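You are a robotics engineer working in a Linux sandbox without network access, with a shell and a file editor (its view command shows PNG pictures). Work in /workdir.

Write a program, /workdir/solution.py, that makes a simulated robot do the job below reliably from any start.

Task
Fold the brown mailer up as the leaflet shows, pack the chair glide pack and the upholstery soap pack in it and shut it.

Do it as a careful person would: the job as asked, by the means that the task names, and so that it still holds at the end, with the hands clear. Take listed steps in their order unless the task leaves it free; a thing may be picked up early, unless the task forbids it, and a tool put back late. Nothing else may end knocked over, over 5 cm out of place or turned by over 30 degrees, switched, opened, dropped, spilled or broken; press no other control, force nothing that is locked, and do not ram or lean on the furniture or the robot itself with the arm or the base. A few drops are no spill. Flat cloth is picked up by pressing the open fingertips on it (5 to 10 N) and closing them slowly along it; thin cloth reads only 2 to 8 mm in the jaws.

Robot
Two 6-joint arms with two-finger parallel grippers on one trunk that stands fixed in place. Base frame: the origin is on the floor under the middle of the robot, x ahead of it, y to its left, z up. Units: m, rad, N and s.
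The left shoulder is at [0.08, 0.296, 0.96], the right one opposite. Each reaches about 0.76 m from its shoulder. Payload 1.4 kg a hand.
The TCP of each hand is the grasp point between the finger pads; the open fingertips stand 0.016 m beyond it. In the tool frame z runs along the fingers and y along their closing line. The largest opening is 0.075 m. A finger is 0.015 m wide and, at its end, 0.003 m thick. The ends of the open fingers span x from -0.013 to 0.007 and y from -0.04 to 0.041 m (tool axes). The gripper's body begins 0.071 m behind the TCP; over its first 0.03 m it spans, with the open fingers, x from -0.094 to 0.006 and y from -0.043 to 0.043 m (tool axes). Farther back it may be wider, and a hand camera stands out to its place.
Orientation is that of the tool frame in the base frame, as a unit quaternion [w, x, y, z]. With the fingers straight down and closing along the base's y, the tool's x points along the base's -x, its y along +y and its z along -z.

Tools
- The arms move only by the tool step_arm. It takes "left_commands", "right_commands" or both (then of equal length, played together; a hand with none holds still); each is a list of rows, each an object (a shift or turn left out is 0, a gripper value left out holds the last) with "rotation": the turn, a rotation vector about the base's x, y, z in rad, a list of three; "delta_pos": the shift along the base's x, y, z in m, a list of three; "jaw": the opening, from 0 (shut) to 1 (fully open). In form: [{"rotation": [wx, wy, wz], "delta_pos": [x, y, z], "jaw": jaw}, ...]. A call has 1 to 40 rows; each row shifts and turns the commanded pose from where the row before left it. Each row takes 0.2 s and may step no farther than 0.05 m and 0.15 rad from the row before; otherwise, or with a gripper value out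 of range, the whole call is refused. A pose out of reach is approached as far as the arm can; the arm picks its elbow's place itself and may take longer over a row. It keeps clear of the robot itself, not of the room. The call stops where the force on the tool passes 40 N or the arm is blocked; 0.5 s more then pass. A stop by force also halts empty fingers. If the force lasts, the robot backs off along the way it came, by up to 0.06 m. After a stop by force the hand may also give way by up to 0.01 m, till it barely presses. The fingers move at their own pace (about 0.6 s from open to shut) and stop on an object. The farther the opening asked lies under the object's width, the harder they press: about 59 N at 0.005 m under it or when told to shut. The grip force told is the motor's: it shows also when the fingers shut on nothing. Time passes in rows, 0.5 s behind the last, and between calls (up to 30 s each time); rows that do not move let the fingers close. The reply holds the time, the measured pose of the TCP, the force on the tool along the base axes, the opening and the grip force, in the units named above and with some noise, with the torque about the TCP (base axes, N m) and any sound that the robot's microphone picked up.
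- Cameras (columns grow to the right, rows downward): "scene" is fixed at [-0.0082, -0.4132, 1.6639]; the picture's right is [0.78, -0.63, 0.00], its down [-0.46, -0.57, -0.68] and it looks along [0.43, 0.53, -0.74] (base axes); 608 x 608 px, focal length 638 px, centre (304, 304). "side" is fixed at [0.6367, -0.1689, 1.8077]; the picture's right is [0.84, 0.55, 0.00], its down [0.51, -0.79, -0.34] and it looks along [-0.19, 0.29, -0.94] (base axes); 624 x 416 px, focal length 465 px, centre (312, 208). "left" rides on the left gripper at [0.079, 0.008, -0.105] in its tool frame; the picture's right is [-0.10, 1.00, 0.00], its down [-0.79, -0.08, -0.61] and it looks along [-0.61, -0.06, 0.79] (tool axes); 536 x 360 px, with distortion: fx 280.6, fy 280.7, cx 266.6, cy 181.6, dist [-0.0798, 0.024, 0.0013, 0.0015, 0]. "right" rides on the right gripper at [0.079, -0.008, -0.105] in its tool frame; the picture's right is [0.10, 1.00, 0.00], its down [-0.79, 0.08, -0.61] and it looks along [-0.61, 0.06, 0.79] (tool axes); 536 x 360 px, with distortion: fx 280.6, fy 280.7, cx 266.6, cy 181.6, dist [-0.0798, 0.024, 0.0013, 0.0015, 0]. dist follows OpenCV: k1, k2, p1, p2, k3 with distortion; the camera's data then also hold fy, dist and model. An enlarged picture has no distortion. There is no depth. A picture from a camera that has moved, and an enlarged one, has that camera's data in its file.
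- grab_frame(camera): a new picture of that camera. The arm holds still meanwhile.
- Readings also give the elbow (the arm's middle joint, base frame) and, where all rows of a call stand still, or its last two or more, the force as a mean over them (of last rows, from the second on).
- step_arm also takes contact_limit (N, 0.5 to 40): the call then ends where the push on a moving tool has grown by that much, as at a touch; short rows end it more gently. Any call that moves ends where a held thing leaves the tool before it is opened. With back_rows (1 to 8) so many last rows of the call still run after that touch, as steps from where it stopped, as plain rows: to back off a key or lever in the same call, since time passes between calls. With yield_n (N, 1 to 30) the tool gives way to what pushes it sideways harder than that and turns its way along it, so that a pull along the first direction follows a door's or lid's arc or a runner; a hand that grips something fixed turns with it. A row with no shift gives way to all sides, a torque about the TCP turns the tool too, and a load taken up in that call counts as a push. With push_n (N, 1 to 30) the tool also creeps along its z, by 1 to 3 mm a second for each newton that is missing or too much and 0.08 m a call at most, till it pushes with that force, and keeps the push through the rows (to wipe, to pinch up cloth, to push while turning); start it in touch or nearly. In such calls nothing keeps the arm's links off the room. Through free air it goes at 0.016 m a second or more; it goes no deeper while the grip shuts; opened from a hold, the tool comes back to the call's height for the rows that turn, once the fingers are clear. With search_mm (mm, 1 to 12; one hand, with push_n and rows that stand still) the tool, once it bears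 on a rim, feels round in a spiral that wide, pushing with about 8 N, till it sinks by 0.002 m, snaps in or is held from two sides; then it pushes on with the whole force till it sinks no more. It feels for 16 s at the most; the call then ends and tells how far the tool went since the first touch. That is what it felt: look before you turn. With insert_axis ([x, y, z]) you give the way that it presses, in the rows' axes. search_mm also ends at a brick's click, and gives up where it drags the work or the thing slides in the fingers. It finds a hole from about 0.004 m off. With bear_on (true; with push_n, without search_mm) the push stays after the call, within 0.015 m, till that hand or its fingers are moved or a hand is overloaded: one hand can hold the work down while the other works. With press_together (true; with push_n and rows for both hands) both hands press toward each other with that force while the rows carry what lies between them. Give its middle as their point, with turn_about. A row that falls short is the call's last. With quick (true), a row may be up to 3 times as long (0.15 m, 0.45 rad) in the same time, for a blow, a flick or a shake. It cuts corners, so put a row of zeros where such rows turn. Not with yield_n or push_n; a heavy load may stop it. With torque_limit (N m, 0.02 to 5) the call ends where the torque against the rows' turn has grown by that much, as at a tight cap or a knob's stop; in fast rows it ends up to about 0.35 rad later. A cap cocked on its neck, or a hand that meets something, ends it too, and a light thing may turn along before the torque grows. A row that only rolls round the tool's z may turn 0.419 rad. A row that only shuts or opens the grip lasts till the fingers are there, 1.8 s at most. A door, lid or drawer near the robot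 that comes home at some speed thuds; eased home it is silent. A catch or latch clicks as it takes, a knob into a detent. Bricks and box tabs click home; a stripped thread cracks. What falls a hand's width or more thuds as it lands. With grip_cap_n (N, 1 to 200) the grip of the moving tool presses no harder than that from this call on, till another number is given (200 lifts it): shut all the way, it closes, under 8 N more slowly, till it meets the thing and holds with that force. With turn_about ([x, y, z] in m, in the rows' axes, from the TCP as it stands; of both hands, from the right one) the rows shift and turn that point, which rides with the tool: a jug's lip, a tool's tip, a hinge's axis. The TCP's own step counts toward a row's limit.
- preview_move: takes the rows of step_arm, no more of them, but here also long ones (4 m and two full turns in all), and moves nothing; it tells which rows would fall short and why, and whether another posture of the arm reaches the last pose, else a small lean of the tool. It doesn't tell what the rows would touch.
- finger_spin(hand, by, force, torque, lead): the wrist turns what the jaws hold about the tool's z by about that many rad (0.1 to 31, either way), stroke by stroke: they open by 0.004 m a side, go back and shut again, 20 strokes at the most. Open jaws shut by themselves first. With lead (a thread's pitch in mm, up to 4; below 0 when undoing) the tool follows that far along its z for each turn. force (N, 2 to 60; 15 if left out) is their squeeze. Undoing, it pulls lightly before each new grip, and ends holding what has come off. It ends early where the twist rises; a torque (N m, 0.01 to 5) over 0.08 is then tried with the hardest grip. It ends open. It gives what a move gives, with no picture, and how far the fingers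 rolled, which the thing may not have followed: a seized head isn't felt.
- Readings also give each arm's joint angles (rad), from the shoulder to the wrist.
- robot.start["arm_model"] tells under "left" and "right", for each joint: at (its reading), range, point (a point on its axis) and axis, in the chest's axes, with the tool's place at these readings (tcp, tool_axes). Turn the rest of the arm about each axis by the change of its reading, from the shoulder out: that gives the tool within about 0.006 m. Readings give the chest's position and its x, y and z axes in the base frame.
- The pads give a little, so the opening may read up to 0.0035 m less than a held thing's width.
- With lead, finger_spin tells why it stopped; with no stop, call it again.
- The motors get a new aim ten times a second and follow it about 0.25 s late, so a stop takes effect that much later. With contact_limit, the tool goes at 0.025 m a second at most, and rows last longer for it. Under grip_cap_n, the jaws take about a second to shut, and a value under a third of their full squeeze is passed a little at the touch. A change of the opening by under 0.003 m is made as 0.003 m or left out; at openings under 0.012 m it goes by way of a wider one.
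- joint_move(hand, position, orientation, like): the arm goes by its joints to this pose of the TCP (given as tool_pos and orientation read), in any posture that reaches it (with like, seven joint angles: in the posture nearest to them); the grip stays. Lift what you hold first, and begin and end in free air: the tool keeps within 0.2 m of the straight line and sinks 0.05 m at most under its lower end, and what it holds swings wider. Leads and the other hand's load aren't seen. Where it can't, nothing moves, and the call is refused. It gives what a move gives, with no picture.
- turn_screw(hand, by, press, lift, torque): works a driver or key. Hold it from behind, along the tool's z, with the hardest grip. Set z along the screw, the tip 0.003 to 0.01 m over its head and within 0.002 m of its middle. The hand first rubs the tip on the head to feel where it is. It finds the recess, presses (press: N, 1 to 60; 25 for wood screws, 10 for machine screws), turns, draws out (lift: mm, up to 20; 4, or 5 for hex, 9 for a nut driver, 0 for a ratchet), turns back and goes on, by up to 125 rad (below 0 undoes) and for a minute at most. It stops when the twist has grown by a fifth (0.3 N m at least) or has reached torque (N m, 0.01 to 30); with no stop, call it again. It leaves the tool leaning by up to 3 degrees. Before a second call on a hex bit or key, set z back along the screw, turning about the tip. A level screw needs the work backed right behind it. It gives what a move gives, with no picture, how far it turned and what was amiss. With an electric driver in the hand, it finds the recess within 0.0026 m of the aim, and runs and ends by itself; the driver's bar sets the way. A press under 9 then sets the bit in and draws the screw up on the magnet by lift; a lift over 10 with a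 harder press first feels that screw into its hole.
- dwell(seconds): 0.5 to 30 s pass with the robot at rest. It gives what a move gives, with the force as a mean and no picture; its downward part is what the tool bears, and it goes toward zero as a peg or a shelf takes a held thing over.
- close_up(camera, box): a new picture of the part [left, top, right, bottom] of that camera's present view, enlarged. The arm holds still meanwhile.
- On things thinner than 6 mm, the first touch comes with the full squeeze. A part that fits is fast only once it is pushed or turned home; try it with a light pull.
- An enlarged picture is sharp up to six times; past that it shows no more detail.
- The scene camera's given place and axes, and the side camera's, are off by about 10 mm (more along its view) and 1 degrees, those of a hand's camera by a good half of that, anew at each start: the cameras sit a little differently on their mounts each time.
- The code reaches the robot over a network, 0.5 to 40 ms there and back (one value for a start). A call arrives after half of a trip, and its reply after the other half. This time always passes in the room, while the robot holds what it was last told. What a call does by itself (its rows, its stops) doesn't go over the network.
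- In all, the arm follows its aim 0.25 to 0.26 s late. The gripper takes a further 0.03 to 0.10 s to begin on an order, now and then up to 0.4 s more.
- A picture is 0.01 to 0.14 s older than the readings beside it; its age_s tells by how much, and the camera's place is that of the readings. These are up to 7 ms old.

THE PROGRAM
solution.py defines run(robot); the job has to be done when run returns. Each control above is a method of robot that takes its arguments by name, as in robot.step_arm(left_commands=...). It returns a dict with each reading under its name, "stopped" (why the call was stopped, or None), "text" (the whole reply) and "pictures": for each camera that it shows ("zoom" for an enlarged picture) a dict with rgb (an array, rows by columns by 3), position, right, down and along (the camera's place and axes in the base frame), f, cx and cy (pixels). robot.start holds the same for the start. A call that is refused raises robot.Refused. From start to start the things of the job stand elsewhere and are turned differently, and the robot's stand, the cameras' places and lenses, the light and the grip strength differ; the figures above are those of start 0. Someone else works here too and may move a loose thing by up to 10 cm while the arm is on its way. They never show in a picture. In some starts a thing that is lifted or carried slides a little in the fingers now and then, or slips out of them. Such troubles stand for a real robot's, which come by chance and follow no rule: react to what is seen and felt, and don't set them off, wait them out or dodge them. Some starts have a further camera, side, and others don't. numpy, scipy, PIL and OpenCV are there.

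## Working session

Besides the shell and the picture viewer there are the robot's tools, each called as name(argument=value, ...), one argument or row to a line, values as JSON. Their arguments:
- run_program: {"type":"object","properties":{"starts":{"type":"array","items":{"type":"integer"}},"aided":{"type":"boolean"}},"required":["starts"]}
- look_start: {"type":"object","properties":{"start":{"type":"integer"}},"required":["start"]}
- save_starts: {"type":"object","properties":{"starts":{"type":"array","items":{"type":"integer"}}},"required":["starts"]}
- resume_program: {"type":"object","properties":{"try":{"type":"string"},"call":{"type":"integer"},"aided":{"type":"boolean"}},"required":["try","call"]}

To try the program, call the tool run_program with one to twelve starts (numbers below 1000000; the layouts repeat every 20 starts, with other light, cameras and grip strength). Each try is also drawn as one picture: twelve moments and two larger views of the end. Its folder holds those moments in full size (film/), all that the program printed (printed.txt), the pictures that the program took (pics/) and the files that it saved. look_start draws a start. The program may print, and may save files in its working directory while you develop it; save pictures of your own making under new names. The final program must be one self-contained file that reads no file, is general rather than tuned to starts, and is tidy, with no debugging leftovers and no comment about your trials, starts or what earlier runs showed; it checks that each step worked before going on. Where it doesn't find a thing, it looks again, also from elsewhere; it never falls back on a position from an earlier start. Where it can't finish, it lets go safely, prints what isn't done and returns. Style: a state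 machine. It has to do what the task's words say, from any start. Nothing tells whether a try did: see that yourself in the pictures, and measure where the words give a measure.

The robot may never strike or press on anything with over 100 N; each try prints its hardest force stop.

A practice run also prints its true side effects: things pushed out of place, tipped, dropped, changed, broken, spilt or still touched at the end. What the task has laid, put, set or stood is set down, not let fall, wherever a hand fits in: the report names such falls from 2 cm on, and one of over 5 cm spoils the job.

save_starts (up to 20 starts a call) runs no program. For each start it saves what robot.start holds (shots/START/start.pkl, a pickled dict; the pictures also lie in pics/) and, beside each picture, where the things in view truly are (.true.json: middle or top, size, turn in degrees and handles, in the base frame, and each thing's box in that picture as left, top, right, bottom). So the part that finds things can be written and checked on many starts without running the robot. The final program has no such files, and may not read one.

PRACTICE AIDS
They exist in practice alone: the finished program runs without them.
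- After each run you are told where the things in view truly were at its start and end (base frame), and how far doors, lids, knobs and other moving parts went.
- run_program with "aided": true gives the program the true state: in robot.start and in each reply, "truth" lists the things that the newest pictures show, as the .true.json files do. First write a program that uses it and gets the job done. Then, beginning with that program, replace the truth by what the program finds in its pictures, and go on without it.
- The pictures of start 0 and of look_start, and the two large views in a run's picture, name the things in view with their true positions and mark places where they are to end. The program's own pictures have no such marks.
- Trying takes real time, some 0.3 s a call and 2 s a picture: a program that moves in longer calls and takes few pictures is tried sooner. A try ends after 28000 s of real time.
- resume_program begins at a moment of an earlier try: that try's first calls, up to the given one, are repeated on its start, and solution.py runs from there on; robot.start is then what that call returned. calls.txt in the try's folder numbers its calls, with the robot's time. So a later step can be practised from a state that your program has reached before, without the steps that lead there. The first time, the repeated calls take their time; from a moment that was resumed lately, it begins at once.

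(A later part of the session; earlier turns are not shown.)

```bash
cd /workdir; ls dev; cat dev/e26.py; cat dev/x_steps.py; ls runs | tail -5
```

```text
an.py
b.sh
base.py
build.py
c0_cam.py
c1_kin.py
c2_arm.py
c3_box.py
dry.py
e1.py
e10.py
e11.py
e12.py
e13.py
e14.py
e15.py
e16.py
e17.py
e18.py
e19.py
e2.py
e20.py
e21.py
e22.py
e23.py
e24.py
e25.py
e26.py
e3.py
e4.py
e5.py
e6.py
e7.py
e8.py
e9.py
fitcol.py
k0.py
k1.py
lab.py
lay.py
m.sh
mont.py
plot.py
prev.pkl
rect.py
res9.pkl
stats.py
t.py
t2.py
t3.py
vis0.py
x_geo.py
x_lib.py
x_steps.py
@guarded
def run(x,L,R):
    x.shot('side',x.W(-85,0,20),.08)
    T=aim(x,-10,30,-20);x.go(Path(L).swing(x.W(-50,0,85),T).wait(3),ang={'back':83});p=x.robot.grab_frame(camera='left')['pictures']['left']
    u=project(p,L.camera_at(L.measured,L.way),x.W(-85,0,3))[0];x.robot.close_up(camera='left',box=[int(max(0,u[0]-90)),int(max(0,u[1]-70)),int(max(0,u[0]-90)+180),int(max(0,u[1]-70)+130)])
HAND={1:'right',-1:'left'}
def flex(x,a,pts,make,opts,need=.12):
    "first of the options for which all points are well in reach"
    best=None
    for o in opts:
        m=min(joint_margin(a.joints_for(p,make(o))) for p in pts)
        if m>=need: return make(o)
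        if best is None or m>best[0]: best=m,o
    return make(best[1])
def rise(p,z,x):
    "back out along the fingers to the height z"
    h=x.W(0,0,z)[2]-p.tip[2]
    return p.line(p.tip-p.tool[:,2]*h/-p.tool[2,2],speed=.1) if h>0 else p
def park(x,s,jaw=None):
    a=x.arms[HAND[s]];P=x.W(s*190,-20,135);p=Path(a).swing(P,flex(x,a,[P],lambda o:aim(x,s*25,o),(0,15,30)))
    if jaw is not None: p.grip(jaw)
    x.go(p.wait(2),free=1,say=None)
def press(x,s,u,v,f=8,roll=20,pitches=(0,10,20,30,40),spin=0):
    a=x.arms[HAND[s]];T=flex(x,a,[x.W(u,v,3),x.W(u,v,60)],lambda o:aim(x,s*roll,o,s*spin),pitches)
    x.go(Path(a).swing(x.W(u,v,3)-T[:,2]*.115,T).grip(0,3),free=1)
    x.go(Path(a).line(x.W(u,v,3),speed=.08).line(force=[0,0,-f],rows=2).wait(1))
def unpress(x,s): x.go(rise(Path(x.arms[HAND[s]]).line(force=[0,0,0],rows=2),100,x))
def raise_inner(x,s):
    a=x.arms[HAND[s]];J=.6;dz=0
    T=flex(x,a,[x.W(s*u,0,z) for u,z in((210,0),(125,60))],lambda o:aim(x,s*4,o),(0,10,20,30,40))
    P=lambda u,z:pad(x,(s*u,0,z+dz),T,(-s,0,0),J);F=lambda f,d=0:x.M@[-s*f,0,-d]
    x.go(Path(a).grip(J).swing(P(229,50),T).wait(2),free=1)
    x.go(Path(a).line(P(229,8)).line(P(228,0),force=F(0,2.5),rows=4).line(P(224,0),force=F(3,2),rows=6).wait(2),say='in')
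    dz=(a.tip()[0]-P(224,0))[2]*1e3
    x.go(Path(a).line(P(223,24),force=F(3),rows=5).wait(1),say='up')
    x.go(Path(a).line(P(223,13),force=F(2),rows=5).line(P(230,13),force=F(0),rows=5).line(P(228,0),force=F(0,2),rows=5).line(P(223,0),force=F(3,1),rows=6).wait(1))
    p=Path(a)
    for t in np.arange(5,101,5): p.line(P(160+63*np.cos(rad(t)),56*np.sin(rad(min(t,55)))),force=F(3 if t<70 else 1),rows=1)
    x.go(p.wait(2),say='raised')
    x.go(rise(Path(a).line(P(185,50),force=F(0)),100,x).wait(1),say='free')
def grab_inner(x,s,ang,pitch,v=0):
    a=x.arms[HAND[s]];T=aim(x,s*25,0);T=turn(T[:,1]*np.sign(T[:,1]@x.M@EX)*rad(pitch))@T;at=lambda r,t:x.W(s*(158+r*np.cos(rad(t))),v,1.5+r*np.sin(rad(t)))
    P=at(38,(ang+65)/2);x.go(Path(a).swing(P-T[:,2]*.07,T).grip(.6,3),free=1)
    x.go(Path(a).line(P).grip(0,1).line(at(38,65),rows=3).wait(3),say='pinch',grip_cap_n=20)
def let_go(x,s,z=110,jaw=.6):
    p=Path(x.arms[HAND[s]]).grip(jaw,5);x.go(rise(p,z,x))
def pry(x,s,E,n,Ln,tops=(40,55),second=100,spin=0,tilts=(0,10,20,30),J=.6,N=4.5,lean=7):
    "E: edge point (u,v); n: inward direction; Ln: reach from the crease"
    a=x.arms[HAND[s]];n=vec(*n,0);H=vec(*E,0)+n*Ln;side=np.cross(n,EZ);ax=EX if abs(n[0])>.5 else EY*s
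    make=lambda o:x.M@turn(side*rad(lean))@turn(ax*rad(o))@x.M.T@aim(x,0,0,spin)
    T=flex(x,a,[x.W(*(H-n*(Ln-15))),x.W(*(H+n*35+EZ*60))],make,tilts);dz=0
    P=lambda r,z:pad(x,H-n*r+EZ*(z+dz),T,n,J);F=lambda f,d=0,t=0:x.M@(n*f*np.cos(rad(t))-EZ*(d+f*np.sin(rad(t))))
    arc=lambda t,m=0:P(Ln*np.cos(rad(t)),Ln*np.sin(rad(t))-m)
    x.go(Path(a).grip(J).swing(P(Ln+6,50),T).wait(2),free=1)
    x.go(Path(a).line(P(Ln+6,8)).wait(1))
    for k,top in enumerate(tops):
        p=Path(a).line(P(Ln+5,0),force=F(0,2.5),rows=4).line(P(Ln,0),force=F(N,2),rows=5).wait(1)
        if k==0: x.go(p.wait(1),say='in');print(np.degrees(turn_of(x.M.T@a.tip()[1]@aim(x,0,0,spin).T@x.M)).round(1));p=Path(a)
        for t in np.linspace(0,top,6)[1:]: p.line(arc(t),force=F(N,0,t/2),rows=1)
        x.go(p.wait(4),say=f'lift{top}')
        x.go(Path(a).line(arc(top/2),force=F(1),rows=3).line(P(Ln+7,Ln*.35),force=F(0),rows=3).line(P(Ln+6,8),rows=2),say='rest')
    if second:
        p=Path(a).line(P(Ln+5,1))
        for t in np.linspace(20,second,15): p.line(arc(t,Ln*.34-1),force=F(2*(t<60)),rows=1)
        x.go(p.wait(6),say='second');x.go(Path(a).line(arc(50,Ln*.3)))
    x.go(rise(Path(a),100,x).wait(1),say='free')
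def wing_pose(x,s,th,el,yaw=0,depth=28,v=180):
    A,t=panel_frame('lid',{'back':th});U,r,n=(x.M@A).T
    back=x.M@vec(s*np.cos(rad(el))*np.cos(rad(yaw)),-np.cos(rad(el))*np.sin(rad(yaw)),np.sin(rad(el)))
    w=unit(back-r*(back@r));y=np.cross(w,r);T=np.column_stack([np.cross(y,-back),y,-back])
    if T[:,0]@r>0: T=T@rot_z(np.pi)
    return x.C+x.M@(A@vec(s*82.5,v,1.5)+t)/1e3+w*depth/1e3,T
def move(x,s,ang,cx,cy,pitch=10):
    grab_inner(x,s,ang,pitch*s);x.go(carry(x,Path(x.arms[HAND[s]]),vec(cx,cy,.74),rot_z(-HALF_PI)).wait(2));let_go(x,s);park(x,s);look(x);x.pose()
def WB(x,s,th):
    if s<0: return wing_pose(x,-1,th,np.interp(th,[0,112],[47,45]),15,26,180)
    return wing_pose(x,1,th,np.interp(th,[55,160],[30,33]),np.interp(th,[55,100,160],[5,10,30]),22,182)
def swing_back(x,s,a,b):
    p=Path(x.arms[HAND[s]])
    for t in np.linspace(a,b,int(abs(b-a)/5)+1)[1:]: p.line(*WB(x,s,t),rows=1)
    return p
def take_wing(x,s,th):
    a=x.arms[HAND[s]];P,T=WB(x,s,th)
    if s>0: P=x.W(*on_panel('right wing',{'back':th,'right wing':8},104.5,182))
    x.go(Path(a).swing(P-T[:,2]*.07,T).grip(.7,3),free=1)
    x.go(Path(a).line(P).grip(0,4).line(WB(x,s,th)[0],rows=3).wait(2),say='pinch',grip_cap_n=3)
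def drop_wing(x,s,a,b):
    p=swing_back(x,s,a,b).grip(.7,5);x.go(p.line(p.tip-p.tool[:,2]*.07).wait(2),say='off',grip_cap_n=20)
def fold_over(x,s,H,n,r,t0,t1,spin,lean,tilt=0,hold=25,z0=12):
    "closed finger takes a wall from t0 over to t1; H point on the crease, n inward"
    a=x.arms[HAND[s]];n=vec(*n,0);H=vec(*H,1.5);ax=EX if abs(n[0])>.5 else EY*s
    T=x.M@turn(np.cross(n,EZ)*rad(lean))@turn(ax*rad(tilt))@x.M.T@aim(x,0,0,spin)
    def P(t):
        c,sn=np.cos(rad(t)),np.sin(rad(t));d=-n*c+EZ*sn;o=-n*sn-EZ*c
        if t>=90: return x.W(*(H+d*r+o*1.5-n*3*sn))
        return x.W(*(H+d*np.interp(t,[50,90],[63,r])-n*5-EZ*np.interp(t,[50,90],[15,0])))
    S=P(t0)-x.M@n*.012;x.go(Path(a).swing(S+EZ*.06,T).grip(0,3),free=1);x.go(Path(a).line(S))
    for u,v in((t0,90),(90,t1)):
        p=Path(a)
        for t in np.linspace(u,v,13): p.line(P(t))
        x.go(p.wait(2),say=f'over{v}')
    x.robot.dwell(seconds=hold);p=Path(a)
    for t in np.linspace(t1,95,7)[1:]: p.line(P(t))
    p.line(p.tip-x.M@n*.012);x.go(p.line(p.tip+EZ*.05).wait(2),say='left')
def grab(x,s,ang,twist=0,v=0,r=36):
    "pinch the hook that rests at ang; twist>0 leans the hand to the front"
    a=x.arms[HAND[s]];T=aim(x,s*(90-ang-4),0);y=T[:,1]*np.sign(T[:,1]@x.M@EX);T=turn(y*rad(twist))@T
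    P=x.W(s*(157+r*np.cos(rad(ang+2))),v,1.5+r*np.sin(rad(ang+2)))
    x.go(Path(a).swing(P-T[:,2]*.07,T).grip(.5,3),free=1)
    x.go(Path(a).line(P).wait(1).grip(0,6),say='pinch',grip_cap_n=30)
def stick(x,c,m,B,t):
    "closed finger behind the tuck; base pose c,m; t tilt of the base"
    A,o=panel_frame('lid',{'back':B});w=B+t;el=np.interp(w,[100,150],[28,42]);yaw=np.interp(w,[55,155],[15,20])
    back=x.M@vec(np.cos(rad(el))*np.cos(rad(yaw)),-np.cos(rad(el))*np.sin(rad(yaw)),np.sin(rad(el)))
    cam=x.M@rot_x(rad(np.interp(w,[55,155],[20,70])))@-EY
    return c+m@(A@vec(52,250,np.interp(w,[55,120,155],[-14,-7,-3]))+o)/1e3,tool_axes(-back,cam)
SN={1:'right ',-1:'left '}
def wall_pose(x,s,th,u=45,r=28,roll=29,off=0):
    "pinch on the front wall that stands at th"
    A,t=panel_frame('front',{'front':th});return x.W(*(A@vec(s*u,-56.5-r,1.5-off)+t)),x.M@A@rot_x(HALF_PI)@x.M.T@aim(x,s*roll,0,s*90)
def take_front(x,s,rest,u=50,f=10):
    a=x.arms[HAND[s]];th=max(rest,min(rest+30,62));P,T=wall_pose(x,s,th,u,28,off=28*np.tan(rad(th-rest)))
    x.go(Path(a).swing(P-T[:,2]*.055,T).grip(.55,3),free=1)
    x.go(Path(a).line(P).wait(1).grip(0,5).line(wall_pose(x,s,th,u)[0],rows=3),say='pinch',grip_cap_n=200)
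    p=Path(a).line(force=[0,0,-6],rows=2)
    for t in np.linspace(th,91,7)[1:]: p.line(*wall_pose(x,s,t,u))
    x.go(p.line(force=[0,0,-f],rows=2).wait(2),say='upright')
EDGE=np.vstack([np.linspace([a,b,0],[c,d,-29],12) for a,b,c,d in((7,2,9,8),(7,-2,9,-8),(-6,2,-34,8),(-6,-2,-34,-8))]+[np.linspace([a,b,-29],[c,d,-70],12) for a,b,c,d in((9,8,10,22),(9,-8,10,-22),(-34,8,-83,22),(-34,-8,-83,-22))])
def touch(x,name,ang,u,v,T,gap=0):
    "tip place at which the shut fingers just touch the panel's outer face"
    A,t=panel_frame(name,ang);Q=EDGE@(A.T@x.M.T@T).T+[u,v,0];poly=PANELS[name][3].astype('f4')
    k=[cv2.pointPolygonTest(poly,(q[0],q[1]),False)>=0 for q in Q]
    return x.W(*(A@vec(u,v,-Q[k,2].max()-gap)+t)),x.M@A[:,2]
def fold_ear(x,s,e,B=84,top=160,hold=15,F=1.5):
    a=x.arms[HAND[s]];n=SN[s]+('back' if e>0 else 'front')+' ear';an=lambda t:{'back':B,'front':90,n:t,'right top':55,'left top':55}
    def at(t,gap=0):
        if e>0: T=aim(x,s*np.interp(t,[0,35,50,65,160],[42,37,28,21,24]),np.interp(t,[0,20,50,65,160],[7,20,36,42,45]))
        else: T=aim(x,s*15,np.interp(t,[0,70,150],[25,18,12]))
        P,N=touch(x,n,an(t),s*(90.3+np.interp(t,[0,60],[40,36])),e*(56.5+34),T,gap);return P,T,N
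    P,T,N=at(-3,7);W=P-T[:,2]*.035
    x.go(Path(a).swing(P-T[:,2]*.085,T).grip(0,3),free=1,ang=an(0));x.go(Path(a).line(W).line(P).wait(1),say='at',ang=an(0))
    for t0,t1 in((0,45),(45,100),(100,top)):
        p=Path(a)
        for t in np.linspace(t0,t1,7)[1:]: P,T,N=at(t);p.line(P,T,force=N*F*min(1,t/20))
        x.go(p.wait(2),say=f'ear{t1}',ang=an(t1))
    x.robot.dwell(seconds=hold);p=Path(a)
    for t in np.linspace(top,95,6)[1:]: P,T,N=at(t);p.line(P,T,force=N*F*max(0,t-110)/60)
    p.line(at(90,5)[0]);x.go(rise(p,110,x).wait(1),say='off',ang=an(90))
def fold_hook(x,s,rest,top=168,hold=15,F=3):
    a=x.arms[HAND[s]];n=SN[s]+'inner';an=lambda t:{'back':84,'front':90,SN[s]+'top':t*.93,n:t*.07,**{SN[s]+w+' ear':90 for w in('back','front')}}
    def at(t,gap=0):
        T=aim(x,s*np.interp(t,[50,100,160],[30,10,8]),25);P,N=touch(x,n,an(t),s*205,0,T,gap);return P,T,N
    P,T,N=at(rest,8);x.go(Path(a).swing(P-T[:,2]*.07,T).grip(0,3),free=1);x.go(Path(a).line(P))
    for t0,t1 in((rest,110),(110,top)):
        p=Path(a)
        for t in np.linspace(t0,t1,7)[1:]: P,T,N=at(t);p.line(P,T,force=N*F*min(1,(t-rest)/70))
        x.go(p.wait(2),say=f'hook{t1}',ang=an(t1))
    x.robot.dwell(seconds=hold);p=Path(a)
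    for t in np.linspace(top,105,6)[1:]: P,T,N=at(t);p.line(P,T,force=N*F*max(0,t-120)/60)
    p.line(at(100,6)[0]);x.go(rise(p,110,x).wait(1),say='off')
def jaws(x,s,Q,roll,w,pitch=28):
    "the outer pad's end at Q=(u,z), the other one w away"
    return x.W(s*(Q[0]-w/2*np.cos(rad(roll))),0,Q[1]+w/2*np.sin(rad(roll))),aim(x,s*roll,pitch)
def roll_side(x,s,F=2):
    a=x.arms[HAND[s]];h=x.arms[HAND[-s]];an=lambda t,k:{'back':84,'front':90,SN[s]+'outer':t,SN[s]+'top':k*.9,SN[s]+'inner':k*.1,**{SN[s]+w+' ear':90 for w in('back','front')}}
    P,T=jaws(x,s,(152,4),45,75);x.go(Path(a).swing(P-T[:,2]*.09,T).grip(1,3),free=1,ang=an(0,100))
    home=h.tip(True);f=h.force;x.go(swivel(Path(h).line(force=f*.3,rows=2),x.W(-s*93,0,0),x.M@EY*rad(-s*4),3).wait(2),say='tipped')
    x.go(Path(a).line(P).wait(1),say='under',ang=an(10,100))
    ph=Path(h).line(*home,force=f,rows=4);p=Path(a).wait(2)
    def arc(t): c,sn=np.cos(rad(t)),np.sin(rad(t));k=np.interp(t,[15,45],[13,2.5]);r=np.interp(t,[15,45,90],[57,50,48]);return (93.3+r*c+k*sn,1.5+r*sn-k*c),x.M@vec(-s*sn,0,c)*F
    for t0,t1 in((15,50),(50,90)):
        for t in np.linspace(t0,t1,7)[1:]: Q,f=arc(t);p.line(*jaws(x,s,Q,45,75),force=f)
        x.go(p.wait(2),ph.wait(1),say=f'wall{t1}',ang=an(t1,100));p=Path(a);ph=Path(h)
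    for ro,w in((37,70),(29,64),(21,58),(14,54),(9,50)): p.grip(w/75).line(*jaws(x,s,(95.5,50),ro,w))
    x.go(p.wait(2),say='level',ang=an(90,100));p=Path(a)
    for al in(25,35,45,55,65,75):
        if al==55: x.go(p.wait(2),say='half');p=Path(a)
        w=9+43*np.cos(rad(al));p.grip(w/75).line(*jaws(x,s,(95.5,62-43*np.sin(rad(al))-2),9-al/15,w),force=x.M@vec(-s*F*(1-al/75),0,-3.5*np.cos(rad(al))),rows=2)
    x.go(p.wait(2),say='down',ang=an(90,165));print('w',a.width)
    x.go(Path(a).grip(0).line(jaws(x,s,(95.5,20),2,10)[0],force=[0,0,0],rows=3).wait(5),say='squeeze',grip_cap_n=200);print('w',a.width)
    x.go(rise(Path(a).grip(.4,4),120,x).wait(1),say='free')
def nudge_lid(x,s,B=62):
    a=x.arms[HAND[s]];T=aim(x,s*55,22,s*70);at=lambda B,z:x.W(*on_panel('lid',{'back':B},s*64,238,z))
    P=at(B,-20);x.go(Path(a).swing(x.W(s*160,0,200),T).swing(P-T[:,2]*.05,T).grip(0,3),free=1);p=Path(a).line(P)
    for t in np.linspace(B,97,6): p.line(at(t,-12))
    x.go(p.wait(3),say='nudged');p=Path(a).line(at(76,-16));x.go(p.line(p.tip-T[:,2]*.06));park(x,s)
047_start9
048_start9
049_start9
050_start9
051_start9
```

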